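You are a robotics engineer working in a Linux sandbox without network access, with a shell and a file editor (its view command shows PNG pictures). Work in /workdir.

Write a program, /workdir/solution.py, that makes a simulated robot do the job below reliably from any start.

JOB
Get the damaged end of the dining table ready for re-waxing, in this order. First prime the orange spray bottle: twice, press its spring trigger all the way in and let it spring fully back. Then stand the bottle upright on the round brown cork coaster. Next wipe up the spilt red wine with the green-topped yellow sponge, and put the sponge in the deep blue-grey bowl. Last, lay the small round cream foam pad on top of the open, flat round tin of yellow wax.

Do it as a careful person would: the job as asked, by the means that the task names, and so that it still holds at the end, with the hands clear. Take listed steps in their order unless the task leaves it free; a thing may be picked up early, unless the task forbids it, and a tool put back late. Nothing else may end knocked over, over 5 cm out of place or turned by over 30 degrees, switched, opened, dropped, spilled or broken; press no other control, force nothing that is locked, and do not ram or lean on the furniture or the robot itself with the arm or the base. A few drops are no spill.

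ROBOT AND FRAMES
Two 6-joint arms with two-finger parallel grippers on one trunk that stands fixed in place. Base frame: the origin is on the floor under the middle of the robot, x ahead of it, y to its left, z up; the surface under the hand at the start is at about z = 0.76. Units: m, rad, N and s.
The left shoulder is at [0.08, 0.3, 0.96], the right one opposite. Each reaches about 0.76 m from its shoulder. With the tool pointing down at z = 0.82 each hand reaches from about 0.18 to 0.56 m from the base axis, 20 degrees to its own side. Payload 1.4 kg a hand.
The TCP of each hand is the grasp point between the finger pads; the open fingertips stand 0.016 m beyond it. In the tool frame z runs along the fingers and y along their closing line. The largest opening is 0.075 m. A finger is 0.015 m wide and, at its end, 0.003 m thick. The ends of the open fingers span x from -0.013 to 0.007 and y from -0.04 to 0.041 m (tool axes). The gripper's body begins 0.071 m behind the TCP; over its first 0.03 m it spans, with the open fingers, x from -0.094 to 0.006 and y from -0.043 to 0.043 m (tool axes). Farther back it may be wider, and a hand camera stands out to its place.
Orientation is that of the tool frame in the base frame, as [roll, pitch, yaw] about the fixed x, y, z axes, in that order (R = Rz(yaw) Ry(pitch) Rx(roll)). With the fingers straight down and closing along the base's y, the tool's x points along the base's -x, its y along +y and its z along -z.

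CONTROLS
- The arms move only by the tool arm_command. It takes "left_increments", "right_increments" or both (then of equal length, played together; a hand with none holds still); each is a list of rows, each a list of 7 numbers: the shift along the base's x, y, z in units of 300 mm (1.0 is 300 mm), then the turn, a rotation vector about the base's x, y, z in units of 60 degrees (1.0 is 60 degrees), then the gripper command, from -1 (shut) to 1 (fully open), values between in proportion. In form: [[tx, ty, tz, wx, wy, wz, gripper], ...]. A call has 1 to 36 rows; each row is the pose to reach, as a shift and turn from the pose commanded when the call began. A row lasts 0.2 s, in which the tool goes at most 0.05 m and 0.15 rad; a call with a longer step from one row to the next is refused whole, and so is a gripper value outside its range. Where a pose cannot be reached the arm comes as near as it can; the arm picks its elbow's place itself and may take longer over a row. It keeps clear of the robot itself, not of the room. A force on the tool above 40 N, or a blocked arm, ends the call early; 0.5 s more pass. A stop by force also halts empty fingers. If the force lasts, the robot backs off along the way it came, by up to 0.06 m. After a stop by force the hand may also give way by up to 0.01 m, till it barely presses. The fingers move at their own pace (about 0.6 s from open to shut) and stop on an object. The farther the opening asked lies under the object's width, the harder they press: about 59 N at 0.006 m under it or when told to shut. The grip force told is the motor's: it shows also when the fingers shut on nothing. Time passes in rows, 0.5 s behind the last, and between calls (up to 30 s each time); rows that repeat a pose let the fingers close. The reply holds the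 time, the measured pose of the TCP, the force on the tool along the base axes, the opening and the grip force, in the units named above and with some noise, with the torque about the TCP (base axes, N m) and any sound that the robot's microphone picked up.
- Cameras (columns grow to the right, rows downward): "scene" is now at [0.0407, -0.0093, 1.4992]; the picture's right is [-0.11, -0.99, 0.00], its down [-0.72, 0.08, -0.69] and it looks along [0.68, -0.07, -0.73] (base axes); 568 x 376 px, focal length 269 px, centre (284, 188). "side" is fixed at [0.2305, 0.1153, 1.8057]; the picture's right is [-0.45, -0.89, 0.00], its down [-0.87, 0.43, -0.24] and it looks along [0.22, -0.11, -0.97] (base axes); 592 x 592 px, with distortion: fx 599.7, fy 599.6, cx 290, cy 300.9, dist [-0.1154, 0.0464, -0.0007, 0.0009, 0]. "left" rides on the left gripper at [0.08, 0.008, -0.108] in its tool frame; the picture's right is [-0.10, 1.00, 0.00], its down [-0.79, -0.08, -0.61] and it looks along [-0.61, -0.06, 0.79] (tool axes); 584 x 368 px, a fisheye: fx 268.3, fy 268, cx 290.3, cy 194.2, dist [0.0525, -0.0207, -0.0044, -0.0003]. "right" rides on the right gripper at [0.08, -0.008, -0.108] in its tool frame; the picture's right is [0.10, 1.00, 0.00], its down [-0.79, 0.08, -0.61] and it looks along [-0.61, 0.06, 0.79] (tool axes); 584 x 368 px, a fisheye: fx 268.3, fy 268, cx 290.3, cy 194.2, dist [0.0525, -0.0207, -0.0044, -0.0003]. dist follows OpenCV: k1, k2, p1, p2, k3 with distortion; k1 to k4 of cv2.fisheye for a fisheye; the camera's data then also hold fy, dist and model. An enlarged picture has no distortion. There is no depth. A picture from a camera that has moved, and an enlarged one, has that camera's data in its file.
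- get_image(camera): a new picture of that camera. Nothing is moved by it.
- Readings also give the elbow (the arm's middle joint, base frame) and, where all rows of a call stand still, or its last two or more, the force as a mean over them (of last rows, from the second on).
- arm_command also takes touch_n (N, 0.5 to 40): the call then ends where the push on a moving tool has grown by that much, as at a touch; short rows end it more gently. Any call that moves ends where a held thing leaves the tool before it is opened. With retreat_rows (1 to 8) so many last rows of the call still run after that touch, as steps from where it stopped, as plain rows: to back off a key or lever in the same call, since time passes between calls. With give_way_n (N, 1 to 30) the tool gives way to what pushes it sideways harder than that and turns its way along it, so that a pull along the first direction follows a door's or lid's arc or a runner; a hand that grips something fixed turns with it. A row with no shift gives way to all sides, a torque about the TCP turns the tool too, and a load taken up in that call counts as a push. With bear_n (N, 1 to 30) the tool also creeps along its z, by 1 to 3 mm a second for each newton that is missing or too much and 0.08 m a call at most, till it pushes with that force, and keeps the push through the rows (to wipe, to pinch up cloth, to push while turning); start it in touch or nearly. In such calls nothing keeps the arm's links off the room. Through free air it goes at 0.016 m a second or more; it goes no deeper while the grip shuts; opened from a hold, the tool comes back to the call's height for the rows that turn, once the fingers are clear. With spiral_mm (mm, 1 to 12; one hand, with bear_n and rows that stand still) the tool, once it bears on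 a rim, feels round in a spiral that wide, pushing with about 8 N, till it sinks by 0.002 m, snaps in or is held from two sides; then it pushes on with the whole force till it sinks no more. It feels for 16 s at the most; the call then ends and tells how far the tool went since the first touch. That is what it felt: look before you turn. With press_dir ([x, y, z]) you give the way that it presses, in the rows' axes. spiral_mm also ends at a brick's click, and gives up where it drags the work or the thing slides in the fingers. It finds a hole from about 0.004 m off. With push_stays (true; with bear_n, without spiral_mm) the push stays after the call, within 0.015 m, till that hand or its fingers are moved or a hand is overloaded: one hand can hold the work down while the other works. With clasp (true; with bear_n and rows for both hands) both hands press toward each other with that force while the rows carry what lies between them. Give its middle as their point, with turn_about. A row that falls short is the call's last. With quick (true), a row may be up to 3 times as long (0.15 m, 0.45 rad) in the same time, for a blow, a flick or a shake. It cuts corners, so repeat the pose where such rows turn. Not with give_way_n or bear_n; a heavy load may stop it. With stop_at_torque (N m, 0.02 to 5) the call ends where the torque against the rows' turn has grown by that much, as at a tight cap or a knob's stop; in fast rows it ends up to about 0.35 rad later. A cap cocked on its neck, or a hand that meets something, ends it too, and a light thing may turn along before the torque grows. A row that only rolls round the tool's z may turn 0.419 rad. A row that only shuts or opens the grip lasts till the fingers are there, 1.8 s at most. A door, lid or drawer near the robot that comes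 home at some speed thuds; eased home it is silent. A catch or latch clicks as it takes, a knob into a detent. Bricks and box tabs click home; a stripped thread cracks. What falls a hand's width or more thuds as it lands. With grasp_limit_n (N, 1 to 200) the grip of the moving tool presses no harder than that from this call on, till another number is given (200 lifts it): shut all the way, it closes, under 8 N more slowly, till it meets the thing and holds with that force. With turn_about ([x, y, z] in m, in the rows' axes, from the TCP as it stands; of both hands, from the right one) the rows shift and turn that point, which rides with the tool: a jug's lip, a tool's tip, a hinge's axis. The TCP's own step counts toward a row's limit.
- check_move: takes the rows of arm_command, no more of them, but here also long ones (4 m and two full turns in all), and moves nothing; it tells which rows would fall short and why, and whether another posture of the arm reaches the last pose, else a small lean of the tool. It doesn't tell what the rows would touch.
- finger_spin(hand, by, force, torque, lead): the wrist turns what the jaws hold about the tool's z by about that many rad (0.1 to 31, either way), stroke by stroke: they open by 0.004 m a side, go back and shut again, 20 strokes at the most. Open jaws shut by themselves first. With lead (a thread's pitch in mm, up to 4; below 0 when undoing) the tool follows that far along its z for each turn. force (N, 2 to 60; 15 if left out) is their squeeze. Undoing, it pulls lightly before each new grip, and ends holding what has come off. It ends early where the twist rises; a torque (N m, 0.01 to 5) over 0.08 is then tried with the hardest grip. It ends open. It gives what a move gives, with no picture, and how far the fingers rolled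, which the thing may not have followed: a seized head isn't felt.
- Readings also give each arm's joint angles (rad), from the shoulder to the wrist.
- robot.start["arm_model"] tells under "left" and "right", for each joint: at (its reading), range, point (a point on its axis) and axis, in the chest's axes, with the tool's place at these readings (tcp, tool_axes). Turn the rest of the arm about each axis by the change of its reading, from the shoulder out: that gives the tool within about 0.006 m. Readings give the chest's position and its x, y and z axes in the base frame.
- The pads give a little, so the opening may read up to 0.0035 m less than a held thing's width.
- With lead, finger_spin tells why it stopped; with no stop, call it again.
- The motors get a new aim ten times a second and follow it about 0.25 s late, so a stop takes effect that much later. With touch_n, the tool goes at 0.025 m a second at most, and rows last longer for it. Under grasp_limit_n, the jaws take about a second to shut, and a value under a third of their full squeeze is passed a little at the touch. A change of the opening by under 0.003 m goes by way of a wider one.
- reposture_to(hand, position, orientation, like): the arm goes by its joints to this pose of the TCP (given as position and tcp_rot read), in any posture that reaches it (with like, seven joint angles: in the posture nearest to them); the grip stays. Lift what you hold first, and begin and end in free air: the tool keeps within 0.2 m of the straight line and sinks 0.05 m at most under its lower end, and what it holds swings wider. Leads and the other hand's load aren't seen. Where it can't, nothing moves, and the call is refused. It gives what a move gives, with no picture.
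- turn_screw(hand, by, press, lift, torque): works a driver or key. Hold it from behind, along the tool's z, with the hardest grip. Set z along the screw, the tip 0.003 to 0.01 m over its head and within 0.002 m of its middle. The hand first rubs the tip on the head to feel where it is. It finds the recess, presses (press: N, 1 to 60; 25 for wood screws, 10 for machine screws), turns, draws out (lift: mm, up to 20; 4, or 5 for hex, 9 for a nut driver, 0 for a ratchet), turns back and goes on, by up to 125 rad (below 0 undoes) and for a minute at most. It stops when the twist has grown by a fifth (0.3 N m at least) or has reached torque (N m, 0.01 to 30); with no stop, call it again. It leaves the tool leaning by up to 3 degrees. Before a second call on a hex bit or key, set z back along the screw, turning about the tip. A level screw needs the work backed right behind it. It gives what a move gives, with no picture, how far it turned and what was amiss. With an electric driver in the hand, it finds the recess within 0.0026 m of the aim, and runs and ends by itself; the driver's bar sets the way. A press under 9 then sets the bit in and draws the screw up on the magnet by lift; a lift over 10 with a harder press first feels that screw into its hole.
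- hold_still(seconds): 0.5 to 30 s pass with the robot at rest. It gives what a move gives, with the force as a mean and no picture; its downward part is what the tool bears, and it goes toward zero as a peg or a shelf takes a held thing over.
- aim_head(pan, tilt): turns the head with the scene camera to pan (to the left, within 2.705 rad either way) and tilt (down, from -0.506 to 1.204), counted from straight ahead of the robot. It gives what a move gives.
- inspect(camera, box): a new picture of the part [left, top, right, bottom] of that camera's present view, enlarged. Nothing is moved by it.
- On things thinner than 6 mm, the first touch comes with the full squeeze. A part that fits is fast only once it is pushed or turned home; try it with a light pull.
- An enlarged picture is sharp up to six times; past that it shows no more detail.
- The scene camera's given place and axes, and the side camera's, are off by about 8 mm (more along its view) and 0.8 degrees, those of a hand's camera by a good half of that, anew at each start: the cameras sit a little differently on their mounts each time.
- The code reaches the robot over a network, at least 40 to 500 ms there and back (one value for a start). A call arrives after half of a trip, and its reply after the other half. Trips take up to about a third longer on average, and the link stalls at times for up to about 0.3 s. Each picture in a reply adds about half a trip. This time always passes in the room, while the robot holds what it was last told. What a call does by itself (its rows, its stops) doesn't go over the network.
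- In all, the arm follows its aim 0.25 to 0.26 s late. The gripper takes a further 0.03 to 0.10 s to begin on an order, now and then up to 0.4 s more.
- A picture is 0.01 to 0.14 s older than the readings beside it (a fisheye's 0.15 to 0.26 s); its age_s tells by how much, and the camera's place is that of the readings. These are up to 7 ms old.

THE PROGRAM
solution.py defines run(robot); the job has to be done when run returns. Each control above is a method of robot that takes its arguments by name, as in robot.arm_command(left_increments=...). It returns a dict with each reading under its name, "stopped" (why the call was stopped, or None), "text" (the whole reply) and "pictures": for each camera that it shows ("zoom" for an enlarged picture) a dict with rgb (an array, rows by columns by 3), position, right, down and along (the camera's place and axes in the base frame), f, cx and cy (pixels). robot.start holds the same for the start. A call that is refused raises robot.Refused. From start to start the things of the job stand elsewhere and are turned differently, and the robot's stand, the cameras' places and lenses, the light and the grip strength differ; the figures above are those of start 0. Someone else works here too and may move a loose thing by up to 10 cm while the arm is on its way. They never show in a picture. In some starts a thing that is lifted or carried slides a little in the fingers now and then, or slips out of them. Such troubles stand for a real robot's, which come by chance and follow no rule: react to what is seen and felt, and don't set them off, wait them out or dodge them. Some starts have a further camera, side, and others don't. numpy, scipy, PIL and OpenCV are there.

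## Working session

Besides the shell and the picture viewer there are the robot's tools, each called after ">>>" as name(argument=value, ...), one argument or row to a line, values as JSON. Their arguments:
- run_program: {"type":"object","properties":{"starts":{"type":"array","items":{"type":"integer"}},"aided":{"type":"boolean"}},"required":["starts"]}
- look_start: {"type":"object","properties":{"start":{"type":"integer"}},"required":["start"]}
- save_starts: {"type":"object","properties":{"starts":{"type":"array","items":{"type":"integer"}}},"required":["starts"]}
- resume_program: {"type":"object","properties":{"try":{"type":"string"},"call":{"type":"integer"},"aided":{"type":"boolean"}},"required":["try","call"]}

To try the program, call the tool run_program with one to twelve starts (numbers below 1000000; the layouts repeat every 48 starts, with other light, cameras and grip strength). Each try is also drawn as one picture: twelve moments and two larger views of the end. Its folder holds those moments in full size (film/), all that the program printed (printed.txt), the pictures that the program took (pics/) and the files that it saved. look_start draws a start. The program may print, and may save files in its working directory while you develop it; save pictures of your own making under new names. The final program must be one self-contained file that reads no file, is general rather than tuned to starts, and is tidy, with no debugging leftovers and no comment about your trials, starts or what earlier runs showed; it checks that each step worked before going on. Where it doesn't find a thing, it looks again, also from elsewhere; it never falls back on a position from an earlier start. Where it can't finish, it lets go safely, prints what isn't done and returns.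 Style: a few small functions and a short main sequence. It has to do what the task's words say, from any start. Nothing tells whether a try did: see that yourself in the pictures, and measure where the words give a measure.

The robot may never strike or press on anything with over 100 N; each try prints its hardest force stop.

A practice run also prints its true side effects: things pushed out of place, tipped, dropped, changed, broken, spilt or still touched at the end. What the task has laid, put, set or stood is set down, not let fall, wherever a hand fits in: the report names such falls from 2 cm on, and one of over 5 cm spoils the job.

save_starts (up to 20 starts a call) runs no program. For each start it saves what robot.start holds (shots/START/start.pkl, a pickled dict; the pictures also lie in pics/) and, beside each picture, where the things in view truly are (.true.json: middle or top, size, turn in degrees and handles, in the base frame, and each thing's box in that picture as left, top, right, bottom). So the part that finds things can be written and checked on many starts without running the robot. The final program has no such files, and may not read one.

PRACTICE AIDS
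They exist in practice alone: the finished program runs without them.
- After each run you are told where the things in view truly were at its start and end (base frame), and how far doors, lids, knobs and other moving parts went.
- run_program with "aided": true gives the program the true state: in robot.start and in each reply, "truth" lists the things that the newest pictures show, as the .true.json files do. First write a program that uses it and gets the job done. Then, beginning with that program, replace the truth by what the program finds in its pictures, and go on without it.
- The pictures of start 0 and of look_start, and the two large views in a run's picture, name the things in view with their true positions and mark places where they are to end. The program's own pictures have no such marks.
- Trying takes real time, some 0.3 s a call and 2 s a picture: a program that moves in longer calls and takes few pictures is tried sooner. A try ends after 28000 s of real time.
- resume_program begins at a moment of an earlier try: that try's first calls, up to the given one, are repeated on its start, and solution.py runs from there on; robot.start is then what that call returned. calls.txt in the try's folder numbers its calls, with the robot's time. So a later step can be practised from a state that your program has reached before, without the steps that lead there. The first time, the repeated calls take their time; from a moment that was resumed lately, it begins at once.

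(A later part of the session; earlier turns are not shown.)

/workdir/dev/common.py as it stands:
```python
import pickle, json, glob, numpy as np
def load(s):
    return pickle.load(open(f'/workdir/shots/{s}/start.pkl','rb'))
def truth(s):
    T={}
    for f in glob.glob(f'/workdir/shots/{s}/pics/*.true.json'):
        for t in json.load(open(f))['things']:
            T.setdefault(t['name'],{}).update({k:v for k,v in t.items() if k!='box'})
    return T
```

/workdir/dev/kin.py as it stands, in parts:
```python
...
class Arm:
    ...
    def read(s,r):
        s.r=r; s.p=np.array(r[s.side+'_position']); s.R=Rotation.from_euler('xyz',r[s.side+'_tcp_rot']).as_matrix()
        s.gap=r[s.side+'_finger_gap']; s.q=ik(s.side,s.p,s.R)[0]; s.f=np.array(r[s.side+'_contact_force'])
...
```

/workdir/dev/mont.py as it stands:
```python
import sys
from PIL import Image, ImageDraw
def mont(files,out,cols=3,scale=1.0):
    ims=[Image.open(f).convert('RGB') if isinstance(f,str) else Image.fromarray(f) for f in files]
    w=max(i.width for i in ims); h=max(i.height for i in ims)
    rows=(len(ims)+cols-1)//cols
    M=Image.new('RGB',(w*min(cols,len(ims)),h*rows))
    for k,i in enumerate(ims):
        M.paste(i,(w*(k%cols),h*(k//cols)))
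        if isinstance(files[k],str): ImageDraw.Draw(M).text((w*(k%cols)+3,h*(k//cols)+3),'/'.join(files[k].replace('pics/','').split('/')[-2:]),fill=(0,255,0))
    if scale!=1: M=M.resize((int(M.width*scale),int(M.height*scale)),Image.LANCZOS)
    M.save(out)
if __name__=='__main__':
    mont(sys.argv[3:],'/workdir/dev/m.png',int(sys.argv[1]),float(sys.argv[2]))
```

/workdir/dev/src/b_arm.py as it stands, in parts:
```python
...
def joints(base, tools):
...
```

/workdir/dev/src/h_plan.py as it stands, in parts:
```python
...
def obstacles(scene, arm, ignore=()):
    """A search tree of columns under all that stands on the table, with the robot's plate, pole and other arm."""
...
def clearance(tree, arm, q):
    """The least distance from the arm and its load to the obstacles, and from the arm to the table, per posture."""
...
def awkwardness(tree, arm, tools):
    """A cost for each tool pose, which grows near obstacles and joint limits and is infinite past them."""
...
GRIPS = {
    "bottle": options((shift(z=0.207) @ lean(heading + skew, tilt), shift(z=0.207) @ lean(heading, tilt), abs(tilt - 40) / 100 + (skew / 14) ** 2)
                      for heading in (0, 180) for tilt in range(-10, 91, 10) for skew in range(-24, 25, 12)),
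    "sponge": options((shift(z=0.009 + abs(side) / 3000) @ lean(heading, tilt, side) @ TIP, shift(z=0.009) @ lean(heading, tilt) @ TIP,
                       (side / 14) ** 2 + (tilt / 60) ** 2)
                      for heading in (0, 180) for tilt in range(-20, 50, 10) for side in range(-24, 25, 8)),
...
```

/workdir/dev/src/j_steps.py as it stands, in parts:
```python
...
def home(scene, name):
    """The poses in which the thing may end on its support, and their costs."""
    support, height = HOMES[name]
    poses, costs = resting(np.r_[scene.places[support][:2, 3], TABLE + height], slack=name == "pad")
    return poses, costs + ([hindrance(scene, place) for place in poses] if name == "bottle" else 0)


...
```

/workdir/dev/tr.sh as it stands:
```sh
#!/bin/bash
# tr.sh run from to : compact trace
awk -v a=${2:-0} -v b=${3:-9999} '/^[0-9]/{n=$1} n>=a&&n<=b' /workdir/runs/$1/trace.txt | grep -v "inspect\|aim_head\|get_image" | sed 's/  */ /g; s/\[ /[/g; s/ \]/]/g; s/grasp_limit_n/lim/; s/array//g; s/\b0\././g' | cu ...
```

```bash
cd /workdir/dev; cat src/c_view.py src/d_calib.py src/e_fit.py src/f_spot.py; cat build.sh spy.py ed.py ev.sh t2.sh pic.py
```

```text
# ---------------------------------------------------------------- pictures

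BALL = Rotation.create_group("I").apply([0, 0, 1])


class View:
    """A picture and its camera; mount is the measured correction of the camera's given pose."""

    def __init__(self, picture, mount=np.eye(4)):
        self.rgb = picture["rgb"]
        self.given = pose(picture["position"], np.stack([picture[k] for k in ("right", "down", "along")], 1))
        self.pose = self.given @ mount
        self.focal = np.array([picture["f"], picture.get("fy", picture["f"])])
        self.centre = np.array([picture["cx"], picture["cy"]]) - 0.5
        self.fisheye = np.r_[picture["dist"][::-1], 1] if picture.get("model") == "fisheye" else None
        self.smooth = cv2.GaussianBlur(self.rgb, (0, 0), 0.8)
        self.lab = cv2.cvtColor(np.float32(self.smooth / 255), cv2.COLOR_RGB2Lab)
        self.open = np.pad(np.ones(np.subtract(self.rgb.shape[:2], 8), np.float32), 4)

    def pixels(self, points):
        local = (np.asarray(points) - self.pose[:3, 3]) @ self.pose[:3, :3]
        if self.fisheye is None:
            return self.centre + self.focal * local[..., :2] / np.maximum(local[..., 2:], 0.01)
        off = length(local[..., :2])[..., None] + 1e-9
        angle = np.minimum(np.arctan2(off, local[..., 2:]), 1.5)
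        return self.centre + self.focal * local[..., :2] / off * angle * np.polyval(self.fisheye, angle ** 2)

    def rays(self, pixels):
        """Directions, in the camera's axes, of pixels of an undistorted picture."""
        flat = (np.asarray(pixels) - self.centre) / self.focal
        return np.concatenate([flat, np.ones_like(flat[..., :1])], -1)

    def colours(self, points):
        return sample(self.rgb, self.pixels(points))

    def mask(self, colour):
        return np.float32(cv2.inRange(cv2.cvtColor(self.smooth, cv2.COLOR_RGB2HSV), *COLOURS[colour]) / 255)

    def hide(self, points, margin=2):
        """Mark what lies behind a convex body as unseen."""
        hull = cv2.convexHull(np.int32(np.clip(self.pixels(points), -2e4, 2e4)))
        cv2.fillConvexPoly(self.open, hull, 0)
        cv2.polylines(self.open, [hull], True, 0, 2 * margin)

    def hide_balls(self, balls):
        for ball in balls[length(balls[:, :3] - self.pose[:3, 3]) > balls[:, 3] + 0.03]:
            self.hide(ball[:3] + ball[3] * BALL)


def skin(balls):
    return (balls[:, None, :3] + balls[:, None, 3:] * BALL).reshape(-1, 3)


def sample(image, pixels):
    return cv2.remap(image, pixels.astype(np.float32), None, cv2.INTER_LINEAR)


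def on_level(camera, rays, z=TABLE):
    rays = rays @ camera[:3, :3].T
    return camera[:3, 3] + rays * (z - camera[2, 3]) / rays[..., 2:]


def level_grid(middle, half, step, z=TABLE):
    """Points of a level square, laid out as a picture from above with the robot at its lower edge."""
    steps = np.arange(half, -half, -step)
    return np.stack(np.broadcast_arrays(middle[0] + steps[:, None], middle[1] + steps, z), -1)


# ---------------------------------------------------------------- what views from several head poses tell

def calibrate_head(views, middle):
    """The correction of the head camera's pose under which all views agree on the grain of the table."""
    grid = level_grid(middle, 0.5, 0.002)
    sift = cv2.SIFT_create(contrastThreshold=0.004, edgeThreshold=12)
    marks, pairs = [], []
    for view in views:
        grey = cv2.cvtColor(view.colours(grid), cv2.COLOR_RGB2GRAY)
        keys, looks = sift.detectAndCompute(np.uint8(16 * np.sqrt(grey)), cv2.erode(np.uint8(grey > 0), np.ones((21, 21))))
        marks.append((view, grid[0, 0] - 0.002 * np.array([(k.pt[1], k.pt[0], 0) for k in keys]), looks))
    for (a, spots_a, looks_a), (b, spots_b, looks_b) in itertools.combinations(marks, 2):
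        i, j = np.array([(m.queryIdx, m.trainIdx) for m in cv2.BFMatcher(crossCheck=True).match(looks_a, looks_b)]).T
        near = length(spots_a[i] - spots_b[j]) < 0.07
        pairs.append((a.given, a.rays(a.pixels(spots_a[i[near]])), b.given, b.rays(b.pixels(spots_b[j[near]]))))

    def misfit(six):
        out = [six / [8, 8, 12, 14, 14, 14]]
        for A, rays_a, B, rays_b in pairs:
            gap = on_level(A @ nudge(six), rays_a) - on_level(B @ nudge(six), rays_b)
            x, y = (A[:2, 3] - B[:2, 3]) / length(A[:2, 3] - B[:2, 3])
            out.append((gap[:, :2] @ [[x, -y], [y, x]]).ravel())
        return np.concatenate(out)

    six = np.zeros(6)
    for scale in (0.01, 0.002, 0.0006):
        six = least_squares(misfit, six, loss="cauchy", f_scale=scale).x
    return nudge(six)


def agreement(views, points):
    """How well the views agree on the fine pattern at each point of a level grid."""
    blur = lambda image, width: cv2.GaussianBlur(image, (0, 0), width)
    patterns, seen = [], []
    for view in views:
        pixels = view.pixels(points)
        image = np.sqrt(np.float32(sample(view.rgb, pixels)))
        seen.append(blur(sample(view.open, pixels), 2.5) > 0.97)
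        patterns.append((blur(image, 0.6) - blur(image, 2.5)) * seen[-1][..., None])
    own = sum(pattern ** 2 for pattern in patterns).sum(-1)
    shared = (sum(patterns) ** 2).sum(-1) - own
    count = np.float32(sum(seen))
    return blur(shared, 2) / (blur(own * (count - 1), 2) + 0.05) * (count > 2)


def measure_relief(views, middle):
    """The table's outline, and points on what stands above it: each line of sight ends at the height where the views agree best."""
    ground = level_grid(middle, 0.66, 0.003)
    eye = np.mean([view.pose[:3, 3] for view in views], 0)
    raised = lambda height: ground + (eye - ground) * height / (eye[2] - TABLE)
    heights = np.r_[-0.76, -0.5, -0.3, -0.2, -0.1, -0.05, np.arange(-0.02, 0.305, 0.01), 0.33, 0.37, 0.42]
    scores = np.array([agreement(views, raised(height)) for height in heights])
    level, _ = ndimage.label(ndimage.binary_opening(abs(heights[ndimage.uniform_filter(scores, (1, 9, 9)).argmax(0)]) < 0.015, iterations=3))
    table = ground[(level > 0) & (np.bincount(level.ravel())[level] > 1000)]
    above = (heights > 0.015) & (heights < 0.305)
    best = scores[above].max(0)
    sure = ndimage.binary_opening((best > 0.6) & (1 - best < 0.6 * (1 - scores[~above].max(0))))
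    tops = raised(heights[scores.argmax(0)][..., None])[sure]
    return cv2.convexHull(np.float32(table[:, :2])), tops[cKDTree(tops).query(tops, [25])[0][:, 0] < 0.015]


# ---------------------------------------------------------------- fitting a shape's outline to a picture

def outline(view, parts, place, count=260):
    """Points on the shape's silhouette (in its own frame), their outward normals in the picture, and their colours."""
    eye = carry(inverse(place), view.pose[:3, 3])
    sight = np.vstack([points for _, points in parts]).mean(0) - eye
    axes = Rotation.align_vectors([sight], [[0, 0, 1]])[0].as_matrix()
    flatten = lambda points: np.float32(1000 * (points - eye) @ axes[:, :2] / ((points - eye) @ axes[:, 2:]))
    loops = [points[cv2.convexHull(flatten(points), returnPoints=False)[:, 0]] for _, points in parts]
    hulls = [flatten(loop) for loop in loops]
    spacing = cv2.arcLength(cv2.convexHull(np.vstack(hulls)), True) / count
    found = []
    for (colour, _), loop, hull in zip(parts, loops, hulls):
        loop = np.vstack([loop, loop[:1]])
        way = np.r_[0, np.cumsum(length(np.diff(flatten(loop), axis=0)))]
        marks = np.arange(spacing / 2, way[-1] - spacing / 4, spacing)
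        here, ahead = (np.stack([np.interp(m, way, c) for c in loop.T], 1) for m in (marks, marks + spacing / 4))
        found += [(p, a, colour) for p, a, spot in zip(here, ahead, flatten(here).tolist())
                  if colour and all(cv2.pointPolygonTest(other, spot, False) < 0 for other in hulls if other is not hull)]
    points, ahead, colours = map(np.array, zip(*found))
    along = view.pixels(carry(place, ahead)) - view.pixels(carry(place, points))
    return points, along[:, ::-1] * (1, -1) / (length(along)[:, None] + 1e-9), colours


def edginess(view, spots, normals, colours, width):
    """How much each spot (outline point by trial) looks like the border of something of that colour."""
    normals = normals[:, None]
    step = length(sample(view.lab, spots - width * normals) - sample(view.lab, spots + width * normals))
    inside, outside = np.zeros((2,) + step.shape)
    for colour in set(colours):
        own, mask = colours == colour, view.mask(colour)
        inside[own], outside[own] = (sample(mask, (spots + side * (width + 1.5) * normals)[own]) for side in (-1, 1))
    return np.sqrt(step) * (0.25 + inside) * (1.6 - 0.7 * outside) / 2 * sample(view.open, spots)


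def slide(view, parts, place, reach):
    """Score and pose for the best shift of the shape across the line of sight, within reach."""
    points, normals, colours = outline(view, parts, place, 130)
    points = carry(place, points)
    across = Rotation.align_vectors([points.mean(0) - view.pose[:3, 3]], [[0, 0, 1]])[0].as_matrix()[:, :2]
    shifts = np.array(list(itertools.product(np.linspace(-reach, reach, 41), repeat=2))) @ across.T
    trials = view.pixels(points[:, None] + shifts)
    width = max(1.5, length(trials[:, 1] - trials[:, 0]).mean(), np.ptp(trials[:, 0], axis=0).max() / 90)
    score = np.minimum(edginess(view, trials, normals, colours, width), 5).sum(0)
    score *= (1 - 0.15 * (length(shifts) / reach) ** 2) / (sample(view.open, trials).sum(0) + 0.15 * len(points))
    return score.max(), pose(shifts[score.argmax()]) @ place


def fit(view, parts, guesses, spread, reach):
    """The shape's pose, near one of the guesses by spread (xyz, angles); the share of its outline that matches, and is seen."""
    _, slid, guess = max(((*slide(view, parts, guess, reach), guess) for guess in guesses), key=lambda trial: trial[0])
    points = outline(view, parts, slid)[0]
    middle, spots = pose(carry(guess, points).mean(0)), view.pixels(carry(slid, points))
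    placed = lambda x: middle @ nudge(x * spread) @ inverse(middle) @ guess
    seen_at = lambda x: view.pixels(carry(placed(x), points))
    x = least_squares(lambda x: np.r_[(seen_at(x) - spots).ravel() / 20, x], np.zeros(6)).x
    grain = max(1, np.ptp(spots, axis=0).min() / 110)
    for span in np.array([8, 6, 4, 3, 3]) * grain:
        points, normals, colours = outline(view, parts, placed(x))
        offsets = np.linspace(-span, span, 31)
        trials = seen_at(x)[:, None] + offsets[:, None] * normals[:, None]
        edges = edginess(view, trials, normals, colours, 1.0) * (1 - 0.25 * (offsets / span) ** 2)
        spots = trials[np.arange(len(points)), edges.argmax(1)]
        seen = sample(view.open, trials).min(1) > 0.5
        weights = np.clip(edges.max(1) / 3, 0, 1) * seen
        gaps = lambda x: ((seen_at(x) - spots) * normals).sum(1) / grain
        weights = weights / np.hypot(1, 3 * gaps(x) * grain / span)
        x = least_squares(lambda x: np.r_[gaps(x) * weights / 3, x], x).x
    matched = seen & (abs(gaps(x)) < 1.5) & (edges.max(1) > 1.3)
    return placed(x), matched.sum() / (seen.sum() + 5), seen.mean()




# ---------------------------------------------------------------- spotting things in a wide picture

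def blob_peaks(grid, values, seen, radius, least_seen):
    """Places of the grid where a disc of that radius stands out from its surroundings, best first."""
    step = grid[0, 0, 0] - grid[1, 0, 0]

    def mean_within(size):
        disc = np.float32(cv2.getStructuringElement(cv2.MORPH_ELLIPSE, (2 * round(size / step) + 1,) * 2))
        total, weight = (cv2.filter2D(layer, -1, disc / disc.sum()) for layer in (values * seen, seen))
        return total / np.maximum(weight, 0.01), abs(weight)

    inner, weight = mean_within(0.9 * radius)
    patch, patch_weight = mean_within(0.014)
    ring = (radius + 0.028) / step * np.exp(2j * np.pi * np.arange(12) / 12)
    outer = np.sort([np.roll(np.where(patch_weight > 0.5, patch, -9), (round(r.real), round(r.imag)), (0, 1)) for r in ring], 0)
    valid = (np.minimum((outer > -9).mean(0), weight) > least_seen) & (outer[-6] > -9)
    score = (inner - outer[-6:].mean(0)) * weight ** 0.3 * valid
    score[np.hypot(grid[..., 0] - 0.06, abs(grid[..., 1]) - 0.3) > 0.86] = 0
    labels, count = ndimage.label((score > 0.97 * ndimage.maximum_filter(score, round(0.08 / step))) & (score > 0.1))
    peaks = [(score[labels == k].max(), grid[labels == k].mean(0)) for k in range(1, count + 1)]
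    return [point for _, point in sorted(peaks, key=lambda peak: -peak[0])[:8]]


def spot(view, name, middle, half, step=0.004):
    """Likely places of a thing, by its colour."""
    colour, height, radius = BLOBS[name]
    grid = level_grid(middle, half, step, TABLE + height)
    pixels = view.pixels(grid)
    seen, coloured = sample(view.open, pixels), sample(view.mask(colour), pixels)
    if name == "spill":
        return blob_peaks(grid, wininess(view.colours(grid)), seen * (1 - coloured), radius, 0.7)
    return blob_peaks(grid, coloured, seen, radius, 0.15)


def wininess(rgb):
    """Wine darkens the wood and takes most of its green."""
    return np.log(rgb + np.float32(6)) @ np.float32([0.6, -2.3, 1.2])


def wine_in(view, middle):
    """Points of the table around middle, one a square millimetre, that lie in sharp-edged patches of wine."""
    grid = level_grid(middle, 0.09, 0.001)
    level = cv2.medianBlur(wininess(view.colours(grid)), 5)
    seen = sample(view.open, view.pixels(grid)) > 0.99
    wine = np.zeros_like(seen)
    for limit in np.median(level[seen]) + np.arange(0.15, 0.7, 0.08) if seen.any() else ():
        labels, _ = ndimage.label(ndimage.binary_opening(seen & (level > limit), iterations=2))
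        for k in np.setdiff1d(labels, np.r_[0, labels[0], labels[-1], labels[:, 0], labels[:, -1]]):
            depth = ndimage.distance_transform_edt(labels == k) - ndimage.distance_transform_edt(labels != k)
            inner, outer = level[abs(depth - 3) < 1.5], level[(abs(depth + 3) < 1.5) & seen]
            if len(outer) and np.median(inner) - np.percentile(outer, 70) > 0.17:
                wine |= labels == k
    return grid[wine]
#!/bin/bash
# build.sh [extra file]: development build with the call trace
cd /workdir/dev; cat src/*.py $1 spy.py > ../solution.py; python3 -m py_compile ../solution.py

import pickle as _pickle, sys as _sys, traceback as _tb, time as _time
_LOG=[]; _F=open('trace.txt','w')
np.set_printoptions(precision=3,suppress=True,linewidth=200)
def dbg(*a):
    a=[round(float(x),3) if isinstance(x,(float,np.floating)) else x for x in a]
    print('   #',*a,file=_F,flush=True)
def keep(tag,x):
    _LOG.append((tag,x))
def peek(scene,arm):
    scene.robot.get_image(camera=arm.side)
_SHORT={'small spray bottle':'bot','small spray bottle trigger':'trig','sponge':'spo','slop bowl':'bowl','round foam wax pad':'pad','furniture wax tin':'tin','coaster':'coa'}
_SEEN={}
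def _truth(r):
    for t in r.get('truth',[]):
        n=_SHORT.get(t['name'])
        if not n: continue
        x=[t['now']] if 'now' in t else [t.get('centre',t.get('top')),t.get('yaw'),t.get('tilt'),t.get('top_z')]
        x=[a for a in x if a is not None]; k=(n,'top' in t)
        if _SEEN.get(k,x)!=x: print('      T',n,*x,file=_F)
        _SEEN[k]=x
class _Spy:
    def __init__(s,robot):
        s._r=robot; s.start=robot.start; s.Refused=robot.Refused; s.n=0; s.last=robot.start
        _LOG.append(('start',robot.start))
    def __getattr__(s,name):
        f=getattr(s._r,name)
        def g(**kw):
            st=[fr.name for fr in _tb.extract_stack()[:-1] if 'solution' in fr.filename and fr.name not in('run','_run','<module>','<lambda>','<listcomp>','play')]
            r=f(**kw); s.n+=1
            if 'time_s' in r: s.last=r
            r2=dict(r); r2['n']=s.n; r2['stack']=st; r2['kw']=kw; r2['state']={k:v for k,v in s.last.items() if k.startswith(('left_','right_'))}
            _LOG.append((name,r2))
            line='%d %s %s'%(s.n,r.get('time_s',''),'>'.join(st[-3:]))
            if name=='arm_command':
                for side in ('left','right'):
                    if side+'_increments' in kw:
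                        rows=kw[side+'_increments']
                        line+=' %s n%d d%s p%s F%s gap %.4f/%.1f'%(side[0].upper(),len(rows),np.round(np.array(rows[-1][:3])*300,1),np.array(r[side+'_position']),np.array(r[side+'_contact_force']),r[side+'_finger_gap'],r[side+'_grasp_force'])
                line+=' '+' '.join('%s=%s'%x for x in kw.items() if 'increments' not in x[0])
            else: line+=' %s %s'%(name,' '.join('%s=%s'%(k,np.round(v,2) if not isinstance(v,str) else v) for k,v in kw.items()))
            if name not in('inspect','get_image'):
                extra=[l for l in r['text'].split('\n') if not l.startswith(('time_s','left_','right_','chest','head pan','left joints','right joints'))]
                if extra or r['stopped']: line+=' !! %s %s'%(r['stopped'] or '',extra or '')
            print(line,file=_F,flush=True); _truth(r)
            return r
        return g
_run=run
def run(robot):
    try: _run(_Spy(robot))
    finally:
        dbg('cpu',_time.process_time())
        _pickle.dump(_LOG,open('log.pkl','wb'))
import glob
def sub(a,b,n=1):
    hits=[f for f in glob.glob('/workdir/dev/src/*.py') if a in open(f).read()]
    assert len(hits)==1,(len(hits),a)
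    s=open(hits[0]).read(); assert n==0 or s.count(a)==n,(s.count(a),a)
    open(hits[0],'w').write(s.replace(a,b))
def func(name,new):
    """replace a top-level def or a method"""
    import re
    hits=[(f,m) for f in glob.glob('/workdir/dev/src/*.py') for m in re.finditer(r'^( *)def %s\('%name,open(f).read(),re.M)]
    assert len(hits)==1,(len(hits),name)
    f,m=hits[0]; s=open(f).read(); ind=len(m.group(1))
    e=re.search(r'\n+(?=^ {0,%d}\S)|\n*\Z'%ind,s[m.end():],re.M)
    open(f,'w').write(s[:m.start()]+new.strip('\n')+s[m.end()+e.start():] if new else s[:m.start()]+s[m.end()+e.end():])
#!/bin/bash
# ev.sh run [from to]: events only, with call numbers
awk -v a=${2:-0} -v b=${3:-9999} '/^[0-9]/{n=$1; w=$3; if(/!!/&&!/out of reach/&&n>=a&&n<=b){x=$0; sub(/.*!!/,"!!",x); print n,w,x}; next} n>=a&&n<=b{ if($1=="T"){ if($2!=last||n>lastn+3){print n,w,$0}; last=$2; lastn=n} else print n,$0}' /workdir/runs/$1/trace.txt | grep -v "# search\|# travel\|# fingers\|T trig" | sed 's/array//g; s/(([^)]*), ([^)]*))//; s/  */ /g; s/\[ /[/g; s/ \]/]/g; s/\b0\././g' | cut -c1-130
#!/bin/bash
./tr.sh $1 $2 $3 135 | grep -v "# search\|>track \|T trig" | sed -E 's/^([0-9]+) [0-9.]+ ([a-z_]+>)*([a-z_]+>[a-z_]+) /\1 \3 /; s/gap //; s/ lim=200//; s/\(\([^)]*\), \([^)]*\)\)//'
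import sys,pickle,glob
sys.path.insert(0,'/workdir/dev')
from mont import mont
import cv2,numpy as np
# pic.py cols scale run:n,n,n run:n,n
ims=[]
for a in sys.argv[3:]:
    run,ns=a.split(':'); L=pickle.load(open(sorted(glob.glob(f'/workdir/runs/{run}/log.pkl'))[-1],'rb'))
    for n in ns.split(','):
        r=[r for t,r in L if isinstance(r,dict) and r.get('pictures') and r.get('n',0)>=int(n)]
        r=r[0] if r else [r for t,r in L if isinstance(r,dict) and r.get('pictures')][-1]
        im=list(r['pictures'].values())[0]['rgb'].copy(); cv2.putText(im,'%s:%d'%(run,r.get('n',0)),(3,14),0,0.5,(0,255,0)); ims.append(im)
mont(ims,'/workdir/dev/m.png',int(sys.argv[1]),float(sys.argv[2]))
```

```bash
cd /workdir/dev; ls; ls ../; ls ../tries 2>/dev/null | tail -20; cat plan_test.py feas.py inhand.py lib.py sp2.py
```

```text
build.sh
common.py
ed.py
ev.sh
exp.py
f0.txt
f1.txt
feas.py
feas2.py
first.py
flex.py
held.py
inhand.py
kin.py
lib.py
m.png
m0.png
m1.png
mont.py
mounts.pkl
pic.py
plan_test.py
relief.pkl
soft.pkl
soft.py
sp1.py
sp2.py
spy.py
src
src_ctx2
t.py
t2.py
t2.sh
tb.py
tr.sh
trk.py
vis.py
__pycache__
dev
pics
runs
shots
solution.py
start0
exec(open('lib.py').read())
from common import load,truth
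class R: pass
def make(s):
    r=R(); r.start=load(s); T=truth(s); sc=Scene(r)
    for a in sc.arms: a.q=REST; a.tool=a.aim=frames(a.base,REST)[3][0]
    cl=[]
    for N,t in T.items():
        if 'top' in t: t.setdefault('centre',t['top'])
        if N in NAMES.values():
            n=[k for k in NAMES if NAMES[k]==N][0]; P=true_pose(t)
            if n=='sponge':
                c=np.array(t['corners'])[:,:2]; e=max([c[1]-c[0],c[2]-c[1]],key=length); P=P@turn('z',np.arctan2(e[1],e[0]))
            sc.places[n]=P
        elif 'size' in t and 'foot_top_z' in t and t['foot_top_z'][1]>0.775:
            cl.append(carry(shift(*t['centre'][:2])@turn('z',np.radians(t['yaw'])),rings((t['foot_top_z'][1]*1e3,t['size'][0]*500,t['size'][1]*500))))
    sc.clutter=np.vstack(cl); return sc
exec(open('plan_test.py').read())
import time
def plan(scene,name,grips,goals):
    costs = lambda places, *work: np.array([grip_costs(scene, arm, name, places, *work) for arm in scene.arms])
    place=scene.places[name]; direct = costs(place[None], grips, goals)[:, 0]
    out='%s%.1f'%('LR'[direct.min(1).argmin()],direct.min())
    if direct.min()>DETOUR:
        places = free_places(scene, scene.arms[0], name)
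        first=costs(place[None], GRIPS[name], ())
        moving = (first + costs(places, (GRIPS[name][1], None, 0), ())).min((0, 2))
        move, spin = between(place, places)
        second=costs(places, grips, goals).min((0, 2))
        total = moving + second + 2 * length(move) + 0.2 * length(spin) * (name != "pad")
        k=total.argmin()
        out+='[%.1f=%.1f+%.1f]'%(total.min(),moving[k],second[k])
        if total.min()+DETOUR<direct.min(): scene.places[name]=places[k]; out+='*'
    return out.ljust(22)
for s in map(int,sys.argv[1:]):
    sc=make(s); t=time.time(); P=sc.places
    sc.spill=(P['sponge'][:3,3]*0.6+P['bottle'][:3,3]*0.4)[None]
    o=[plan(sc,'bottle',PINCHES,())]
    o.append(plan(sc,'bottle',GRIPS['bottle'],[resting(P['coaster'][:3,3]+[0,0,.006])])); P['bottle']=pose(P['coaster'][:3,3])@pose(axes=P['bottle'][:3,:3])
    o.append(plan(sc,'sponge',GRIPS['sponge'],[resting(sc.spill[0]),resting(P['bowl'][:3,3]+[0,0,.018])])); del P['sponge']
    o.append(plan(sc,'pad',GRIPS['pad'],[resting(P['tin'][:3,3]+[0,0,.021],slack=True)]))
    print(s,*o,'%.0fs'%(time.time()-t),flush=True)
exec(open('lib.py').read())
import os
ims=[]
for d in sorted(glob.glob('../runs/'+sys.argv[1])):
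    run=os.path.basename(d); L=log(run); M=[r for t,r in L if t=='mounts'][0]; grip=None
    for t,r in L:
        if t=='track' and r[0]=='bottle': seen=r[3]; grip=None
        if t=='get_image' and r['kw']['camera']!='scene':
            s=r['kw']['camera']; st=r['state']
            if not 0.018<st[s+'_finger_gap']<0.027: continue
            T=tool_of(st,s); first=grip is None
            if first: grip=inverse(seen)@T
            v=View(r['pictures'][s],M[1+(s=='right')])
            for b in hand_bodies(st[s+'_finger_gap']): v.hide(carry(T,b),3)
            P=T@inverse(grip); S,m,sh=fit(v,SHAPES['bottle'],[P],[0.015]*3+[0.06,0.06,0.02],0.025)
            print(run,r['n'],'*' if first else ' ','head',np.round(1000*(carry(S,[0,0,.2])-carry(P,[0,0,.2]))),'foot',np.round(1000*(S-P)[:3,3]),'%.2f %.2f'%(m,sh))
            im=v.rgb.copy(); draw(v,SHAPES['bottle'],P,im,(255,0,0)); draw(v,SHAPES['bottle'],S,im); cv2.putText(im,run[2:]+':%d'%r['n'],(145,14),0,0.5,(0,255,0)); ims.append(im[:300,140:440])
mont(ims,'m.png',7,0.85)
import glob, pickle, sys
for f in sorted(glob.glob('/workdir/dev/src/*.py')): exec(compile(open(f).read(),f,'exec'))
from mont import mont
np.set_printoptions(precision=3,suppress=True,linewidth=180)
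def log(run): return pickle.load(open(glob.glob(f'/workdir/runs/{run}/log.pkl')[0],'rb'))
def truths(L):
    T={}
    for _,r in L:
        for t in (r.get('truth',[]) if isinstance(r,dict) else []):
            if 'top' in t and t['name']=='coaster': t['centre']=t['top']
            if 'centre' in t: T.setdefault(t['name'],t)
    return T
def draw(view,parts,T,im=None,col=(0,255,0),k=1):
    im=cv2.resize(view.rgb,None,fx=k,fy=k,interpolation=cv2.INTER_CUBIC) if im is None else im
    p,n,c=outline(view,parts,T); s=(view.pixels(carry(T,p))+0.5)*k-0.5
    for a in np.round(s).astype(int):
        if 0<=a[1]<im.shape[0] and 0<=a[0]<im.shape[1]: im[a[1],a[0]]=col
    return im
def tool_of(st,side): return pose(st[side+'_position'],Rotation.from_euler('xyz',st[side+'_tcp_rot']).as_matrix())
def show(A,B):
    m,s=between(A,B); return '%s mm %s deg'%(np.round(m*1000,1),np.round(np.degrees(s),1))
NAMES={'bottle':'small spray bottle','sponge':'sponge','bowl':'slop bowl','pad':'round foam wax pad','tin':'furniture wax tin','coaster':'coaster'}
def true_pose(t):
    c=t['centre']
    if 'bottle' in t['name']: return shift(c[0],c[1],t['foot_top_z'][0])@turn('z',np.radians(t['yaw']+180))@shift(x=-0.0085)
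    return shift(c[0],c[1],TABLE)
def pics(L,cam): return [r['pictures'][cam] for t,r in L if t!='start' and isinstance(r,dict) and cam in r.get('pictures',{})]
def dbg(*a): pass
def keep(*a): pass
exec(open('lib.py').read())
M=pickle.load(open('mounts.pkl','rb')); V=[]
for s in (1,10,32,34,45): V.append(View(pics(log(f'008_start{s}'),'zoom')[-1],M[s] if np.shape(M[s])==(4,4) else nudge(M[s])))
for run in ('009_start46','010_start46','010_start2','010_start4'):
    L=log(run); m=[r for t,r in L if t=='mounts'][0][0]
    V+=[View(r['pictures']['zoom'],m) for t,r in L if t=='inspect' and r['stack'][-3:][0] in('find_spill','wipe')][1:]
ims=[]
for v in V:
    c=on_level(v.pose,v.rays(np.array(v.rgb.shape[1::-1])/2)); g=level_grid(c,0.09,0.001); im=np.uint8(255*(v.colours(g)/255)**0.7)
    p=wine_in(v,c); m=np.zeros(im.shape[:2],np.uint8); ij=np.round((g[0,0]-p)[:,:2]*1000).astype(int); m[ij[:,0],ij[:,1]]=1
    im[cv2.dilate(m,np.ones((7,7)))>cv2.dilate(m,np.ones((5,5)))]=(0,255,0); cv2.putText(im,str(len(p)),(3,14),0,0.5,(255,255,255)); ims.append(im)
mont(ims,'m.png',9,1)
```

```bash
cd /workdir/dev; cp -r src src_ctx3; cat >> plan_test.py <<'EOF'
_make=make
def make(s):
    sc=_make(s); sc.table=np.float32([[[0.1,-1]],[[1.2,-1]],[[1.2,1]],[[0.1,1]]]); P=sc.places
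    sc.spill=(P['sponge'][:3,3]*0.6+P['bottle'][:3,3]*0.4)[None]; return sc
EOF
cat > t.py <<'EOF'
exec(open('plan_test.py').read())
import time
for s in range(48):
    sc=make(s); P=sc.places; del P['sponge']
    poses,costs=home(sc,'bottle'); k=np.argmin(costs); P['bottle']=poses[k]
    out='%2d hind %.1f..%.1f '%(s,costs.min(),costs.max())
    for arm in sc.arms:
        tree=obstacles(sc,arm,['pad','coaster','tin']); ps,ex=home(sc,'pad'); tools,sq,c=GRIPS['pad']
        T=ps[::24,None]@sq; A=awkwardness(tree,arm,T)+ex[::24,None]+c; i,j=np.unravel_index(A.argmin(),A.shape); q=joints(arm.base,T[i,j])
        out+=' | %s %.1f cl %.3f'%(arm.side[0],A.min(),clearance(tree,arm,q)[0])+(' q%s'%np.round(q[0],2) if 2<A.min()<99 else '')
    if costs.min()>2.5: print(out,'tin',P['tin'][:2,3],'coa',P['coaster'][:2,3],'pad',P['pad'][:2,3])
EOF
time python3 t.py
```

```text
 1 hind 6.0..9.6  | l 1.8 cl 0.020 | r inf cl 0.036 tin [0.752 0.141] coa [0.586 0.108] pad [0.688 0.028]
 3 hind 3.4..3.4  | l 1.7 cl 0.028 | r inf cl 0.047 tin [0.758 0.143] coa [0.629 0.29 ] pad [0.68  0.027]
 5 hind 3.7..3.7  | l 0.7 cl 0.052 | r 1.1 cl 0.042 tin [0.679 0.027] coa [0.719 0.219] pad [ 0.742 -0.141]
 6 hind 11.2..15.6  | l 4.9 cl 0.011 q[-0.17  1.4   0.58  0.19  0.51  0.39] | r inf cl 0.049 tin [0.748 0.102] coa [0.581 0.142] pad [0.626 0.011]
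18 hind 2.6..3.2  | l 1.7 cl 0.028 | r 4.2 cl 0.017 q[0.46 1.47 0.43 0.22 0.   0.  ] tin [0.722 0.028] coa [0.597 0.196] pad [0.599 0.07 ]
19 hind 2.8..2.8  | l 1.3 cl 0.028 | r inf cl 0.023 tin [0.746 0.112] coa [0.671 0.337] pad [ 0.63  -0.034]
25 hind 2.7..7.1  | l 1.8 cl 0.027 | r 3.7 cl 0.017 q[ 0.45  1.43  0.5   0.18 -0.   -0.  ] tin [0.722 0.023] coa [0.587 0.163] pad [ 0.611 -0.133]
30 hind 7.9..7.9  | l 0.2 cl 0.065 | r 0.6 cl 0.065 tin [0.593 0.104] coa [0.618 0.271] pad [0.723 0.012]
32 hind 7.2..12.7  | l 4.7 cl 0.009 q[-0.38  1.32  0.7   0.21 -0.55 -0.34] | r inf cl 0.048 tin [0.733 0.124] coa [0.453 0.207] pad [ 0.658 -0.083]
35 hind 4.8..14.7  | l 3.4 cl 0.013 q[-0.09  1.38  0.54  0.4   0.66  0.61] | r inf cl 0.047 tin [0.726 0.146] coa [0.601 0.154] pad [ 0.699 -0.083]
44 hind 5.9..11.7  | l 2.6 cl 0.017 q[-0.34  1.38  0.62  0.12 -0.1  -0.08] | r inf cl 0.050 tin [0.748 0.075] coa [0.596 0.197] pad [ 0.626 -0.12 ]
real	2m41.930s
user	2m40.749s
sys	0m0.164s
```

```bash
cd /workdir/dev; python3 -c "
from mont import mont
import cv2,glob
ims=[cv2.imread(glob.glob(f'../shots/{s}/pics/*scene.png')[0])[...,::-1] for s in (1,6,32,35,44,30)]
mont(ims,'m.png',3,0.9)"; ls ../runs/012_start35 ../runs/012_start35/film; ./ev.sh 012_start35 | tail -30
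```

```text
../runs/012_start35:
calls.txt
film
film.png
log.pkl
pics
printed.txt
solution.py
trace.txt

../runs/012_start35/film:
00_0s.png
01_47s.png
02_80s.png
03_118s.png
04_179s.png
05_230s.png
06_281s.png
07_338s.png
08_384s.png
09_431s.png
10_463s.png
11_506s.png
245 # bring .98 .802 [[-.613 1.112 1.123 .119 -.376 -.351]] [.004 .004 -.004]
256 # at home pad .206
259 # direct [4.675 inf]
259 # relay 5.204 [.603 -.02 .76]
259 # grip pad left 476 [[-.613 1.104 1.133 .117 -.376 -.351]]
264 # track pad [.001 .001 -.004] .702 1.0
270 # track pad [.002 .002 -.] .675 1.0
272 put_home>pick_up>jaws !! stopped in row 2 (left hand): the held thing left the tool; the commanded pose is now the measured on
272 put_home>pick_up>jaws T pad [.605, -.021, .773] .786
273 put_home>pick_up>jaws !! stopped in row 2 (left hand): the held thing left the tool; the commanded pose is now the measured on
276 # bring 59.398 .897 [[-.123 1.364 .569 .377 .539 .524]] [.003 .003 -.004]
278 put_home>hover_home>bring T bot [.621, .319, .782] -38.0 95
278 put_home>hover_home>bring T coa [.601, .15, .766] -110.0
278 put_home>hover_home>bring T pad [.722, .143, .885] .9
278 put_home>hover_home>bring T coa [.601, .15, .763] -110.0 0
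279 put_home>hover_home>bring T pad [.733, .141, .82] .835
281 # track tin [-.006 .003 .005] .606 .812
285 set_down>settle>line T bot [.623, .318, .783] -38.0 95
285 set_down>settle>line T pad [.731, .144, .813] .828
286 set_down>settle>line T bot [.622, .319, .782] -38.0 95
286 set_down>settle>line T pad [.728, .144, .81] .825
287 set_down>settle>line T bot [.623, .318, .783] -38.0 95
287 set_down>settle>line T pad [.729, .143, .81] .826
290 put_home>set_down>line T bot [.625, .316, .786] -38.0 94
290 put_home>set_down>line T pad [.734, .138, .815] .83
291 set_down>withdraw>jaws T bot [.626, .315, .787] -38.0 94
291 set_down>withdraw>jaws T pad [.735, .138, .792] .804
292 set_down>withdraw>line T bot [.602, .344, .782] -38.0 95
300 # at home pad .013
300 # cpu 56.278
```

View /workdir/dev/m.png

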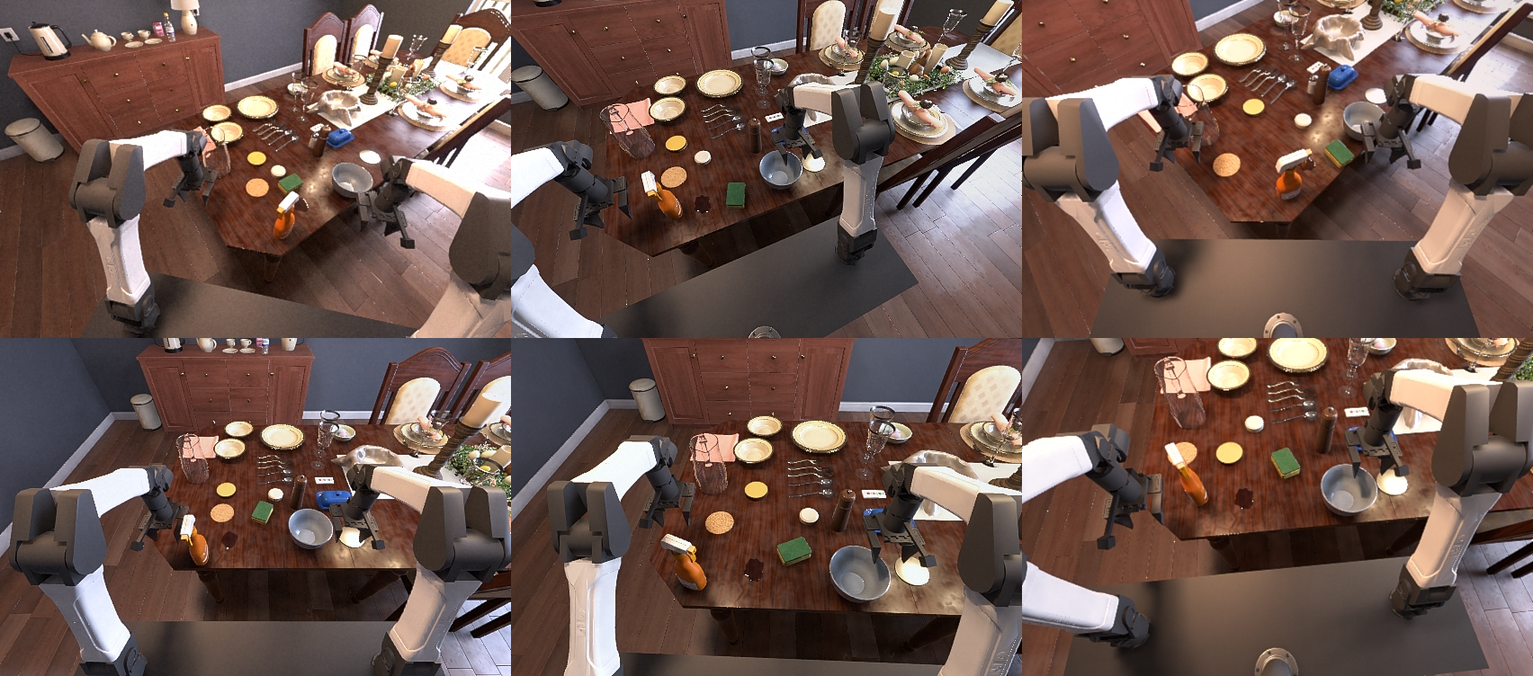

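```bash
cd /workdir/dev; ./ev.sh 012_start5 | grep -n "" | sed -n 1,50p | cut -d: -f2- | cut -c1-120; grep -l "left the tool" ../runs/01[12]*/trace.txt; grep -h "left the tool" ../runs/01[12]*/trace.txt | cut -c1-150
```

```text
38 # spill [.521 .064 .76] 3584
41 # direct [.522 .054]
41 # grip bottle right 12 [[.972 .899 1.77 -1.188 .28 -.025]]
45 # track bottle [-.001 . .009] .757 .553
48 # track bottle [.001 .001 .001] .741 .524
49 close_in>settle>line T bot [.457, .185, .873] -50.0 1
50 prime_bottle>press>jaws !! ['heard: click']
50 prime_bottle>press>jaws T bot [.453, .189, .873] -49.0 1
51 # press .051 22.3 True
53 prime_bottle>press>jaws T bot [.454, .184, .873] -43.0 1
54 prime_bottle>press>jaws !! ['heard: click']
54 prime_bottle>press>jaws T bot [.451, .186, .873] -42.0 1
55 # press .051 26.1 True
57 prime_bottle>press>jaws T bot [.455, .184, .872] -43.0 0
67 # at home bottle .259
70 # direct [3.565 inf]
70 # relay 3.607 [.46 .178 .76]
70 # grip bottle left 92 [[-.13 -.008 2.197 -.003 .516 .333]]
73 # track bottle [-.007 .005 .] .54 .61
76 # track bottle [-.001 .002 -.002] .495 .639
82 put_home>pick_up>jaws T bot [.453, .182, .873] -45.0 2
85 # bring 3.442 .989 [[-.039 .968 .743 .438 .415 .257]] [-.009 .007 -.002]
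86 put_home>hover_home>bring T coa [.773, .241, .766] -113.0
87 set_down>settle>line T bot [.691, .228, .873] -30.0 1
87 set_down>settle>line T coa [.777, .243, .766] -113.0
88 set_down>settle>line T bot [.695, .228, .873] -30.0 1
88 set_down>settle>line T coa [.781, .245, .766] -112.0
89 set_down>settle>line T bot [.698, .228, .873] -30.0 1
89 set_down>settle>line T coa [.784, .247, .766] -111.0
90 set_down>settle>line T bot [.697, .229, .873] -30.0 0
103 # at home bottle .086
103 # TROUBLE the bottle did not come to rest in the middle of the coaster
109 # at home bottle .083
112 # direct [3.765 inf]
112 # relay 4.445 [.767 .101 .76]
112 # grip bottle left 102 [[.009 .768 1.43 -.424 .541 .106]]
115 # track bottle [.002 .002 -.004] .52 .546
119 # track bottle [.001 -.002 -.001] .573 .576
124 put_home>pick_up>jaws T bot [.697, .226, .873] -30.0 2
124 put_home>pick_up>jaws T coa [.784, .248, .766] -112.0
127 put_home>pick_up>line T bot [.694, .227, .874] -30.0 2
129 # bring 5.099 .989 [[-.163 1.104 .784 -.126 -.418 -.078]] [.003 . -.004]
144 # at home bottle .011
147 # spill [.522 .063 .76] 3604
153 # direct [inf 2.569]
153 # relay 2.894 [.543 -.065 .76]
153 # grip sponge right 86 [[.555 .881 1.356 .679 .496 .848]]
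158 # track sponge [.005 .002 .004] .958 1.0
162 # track sponge [.001 -.001 -.001] .872 1.0
164 wipe_spill>pick_up>jaws T spo [.499, -.096, .777] .794
../runs/011_start0/trace.txt
../runs/011_start2/trace.txt
../runs/012_start1/trace.txt
../runs/012_start35/trace.txt
335 450.3 put_home>pick_up>jaws L n2 d[ 0. -0.  0.] p[ 0.609 -0.079  0.784] F[10.7 -8.6 -0.5] gap 0.0437/3.1 grasp_limit_n=200 !! stopped in row 2 (le
   # TROUBLE the left arm was stopped: stopped in row 2 (left hand): the held thing left the tool; the commanded pose is now the measured one
105 155.8 prime_bottle>press>jaws L n2 d[0. 0. 0.] p[0.421 0.231 0.912] F[ 2.4  0.6 -0.1] gap 0.0285/24.2 grasp_limit_n=26 !! stopped in row 2 (left h
   # TROUBLE the left arm was stopped: stopped in row 2 (left hand): the held thing left the tool; the commanded pose is now the measured one
126 208.1 wipe_spill>scrub>bring R n10 d[   0.2    0.  -119.9] p[ 0.627 -0.266  0.862] F[-3.3  0.  -1.4] gap 0.0400/1.1  !! stopped in row 8 (right ha
   # TROUBLE the right arm was stopped: stopped in row 8 (right hand): the held thing left the tool; the commanded pose is now the measured one
124 213.0 wipe_spill>pick_up>jaws R n2 d[0. 0. 0.] p[ 0.586 -0.015  0.794] F[11.   6.7  0.1] gap 0.0434/5.4 grasp_limit_n=200 !! stopped in row 2 (rig
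213 360.4 put_home>pick_up>jaws L n2 d[0. 0. 0.] p[ 0.603 -0.022  0.778] F[-5.3  2.9  1.9] gap 0.0397/7.7 grasp_limit_n=200 !! stopped in row 2 (left 
241 411.8 put_home>pick_up>jaws L n2 d[-0.  0.  0.] p[ 0.6   -0.021  0.779] F[-6.7  3.8  0.8] gap 0.0403/8.5 grasp_limit_n=200 !! stopped in row 2 (le
245 417.4 put_home>hover_home>bring L n8 d[-3.3  1.3 84.4] p[ 0.6   -0.022  0.802] F[ 7.8 -6.6 -0.7] gap 0.0434/2.9  !! stopped in row 2 (left hand): 
   # TROUBLE the left arm was stopped: stopped in row 2 (left hand): the held thing left the tool; the commanded pose is now the measured one
272 465.1 put_home>pick_up>jaws L n2 d[ 0. -0.  0.] p[ 0.6   -0.017  0.778] F[ 7.5 -5.9  0.6] gap 0.0434/3.2 grasp_limit_n=200 !! stopped in row 2 (le
273 466.3 put_home>pick_up>jaws L n2 d[-0.  0.  0.] p[ 0.599 -0.018  0.778] F[ 6.5 -4.4  0.3] gap 0.0437/4.7 grasp_limit_n=200 !! stopped in row 2 (le
```

```bash
cd /workdir/dev; ./t2.sh 012_start5 78 91; echo; ./t2.sh 012_start5 122 134; python3 pic.py 4 0.7 012_start5:76,83,88,124
```

```text
78 settle>line L n1 d[3.1 .8 3.8] p[.454 .184 .966] F[-.6 . -.5] .0751/.0 
79 settle>line L n1 d[-1.8 .2 -1.] p[.454 .184 .966] F[-3.4 . -.8] .0751/.2 
80 settle>line L n1 d[-1.7 . -.9] p[.454 .184 .966] F[1.1 .3 1.5] .0751/.2 
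81 settle>line L n1 d[-1.3 .4 -.7] p[.452 .184 .964] F[2.2 -.4 .9] .0751/.0 
82 pick_up>jaws L n2 d[. . .] p[.45 .182 .964] F[2. .3 1.8] .0238/54.2
 T bot [.453, .182, .873] -45.0 2
83 pick_up>jaws L n2 d[-. . -.] p[.45 .182 .964] F[3.4 -.2 1.2] .0238/54.0
85 pick_up>line L n8 d[12.1 -6. 47.4] p[.453 .181 .988] F[1.5 -.8 .] .0236/53.9 
 T bot [.442, .188, .873] -45.0 1
 # bring 3.442 .989 [[-.039 .968 .743 .438 .415 .257]] [-.009 .007 -.002]
86 hover_home>bring L n33 d[255.6 43.9 19.4] p[.704 .221 .989] F[-17.5 1.5 -4.5] .0238/53.8 
 T bot [.688, .226, .873] -31.0 2
 T coa [.773, .241, .766] -113.0
 T coa [.773, .241, .763] -113.0 0
87 settle>line L n1 d[3.2 3.6 -6.1] p[.706 .223 .989] F[2.3 1.3 .4] .0238/53.9 
 T bot [.691, .228, .873] -30.0 1
 T coa [.777, .243, .766] -113.0
 T coa [.777, .243, .763] -113.0 0
88 settle>line L n1 d[.7 .9 -5.1] p[.709 .224 .988] F[-6.2 -.3 .6] .0238/54.4 
 T bot [.695, .228, .873] -30.0 1
 T coa [.781, .245, .766] -112.0
 T coa [.781, .245, .763] -112.0 0
89 settle>line L n1 d[-1.3 .4 -4.4] p[.71 .224 .989] F[2. -.8 .5] .0238/53.9 
 T bot [.698, .228, .873] -30.0 1
 T coa [.784, .247, .766] -111.0
 T coa [.784, .247, .763] -111.0 0
90 settle>line L n1 d[-2.2 .5 -3.9] p[.71 .224 .989] F[1.8 -.4 1.] .0238/53.9 
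 T bot [.697, .229, .873] -30.0 0
91 settle>line L n1 d[-1.6 .3 -3.4] p[.709 .224 .988] F[8.3 -.7 2.2] .0238/54.3 

122 settle>line L n1 d[-1.1 -. -1.9] p[.707 .224 .965] F[.7 .4 1.5] .0745/.1 
123 settle>line L n1 d[-.7 .1 -1.2] p[.706 .224 .963] F[.4 .7 1.3] .0745/.0 
124 pick_up>jaws L n2 d[. . -.] p[.705 .22 .963] F[1.9 -.7 2.8] .0238/54.3
 T bot [.697, .226, .873] -30.0 2
 T coa [.784, .248, .766] -112.0
 T coa [.784, .248, .763] -112.0 0
125 pick_up>jaws L n2 d[. -. -.] p[.705 .22 .963] F[.7 -.2 2.4] .0238/53.9
127 pick_up>line L n12 d[7.1 -3.7 78.3] p[.705 .219 .967] F[-6. -.2 -7.4] .0238/54.0 
 T bot [.694, .227, .874] -30.0 2
128 settle>line L n3 d[. .8 16.4] p[.704 .22 .971] F[.5 .5 -8.5] .0238/54.0 
 T bot [.691, .228, .877] -30.0 3
129 settle>line L n2 d[1.2 -.4 10.1] p[.705 .22 .976] F[-.3 -.9 -7.8] .0238/54.1 
 T bot [.694, .227, .882] -30.0 2
 # bring 5.099 .989 [[-.163 1.104 .784 -.126 -.418 -.078]] [.003 . -.004]
130 hover_home>bring L n2 d[-1.4 -.1 -21.1] p[.702 .22 .97] F[-2.1 .1 -7.1] .0238/54.3 
 T bot [.687, .227, .877] -30.0 4
131 hover_home>bring L n17 d[79.3 27.5 4.1] p[.784 .248 .981] F[-20. 3.1 -6.4] .0238/53.9 
 T bot [.767, .251, .888] 14.0 4
132 hover_home>bring L n1 d[. . .] p[.784 .247 .982] F[-10.9 1.6 -6.1] .0238/53.6 
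134 put_home>set_down L n20 d[-5.6 .1 -73.6] p[.785 .247 .971] F[3.5 -.1 -.7] .0238/53.8 
 T bot [.771, .25, .879] 15.0 3
```

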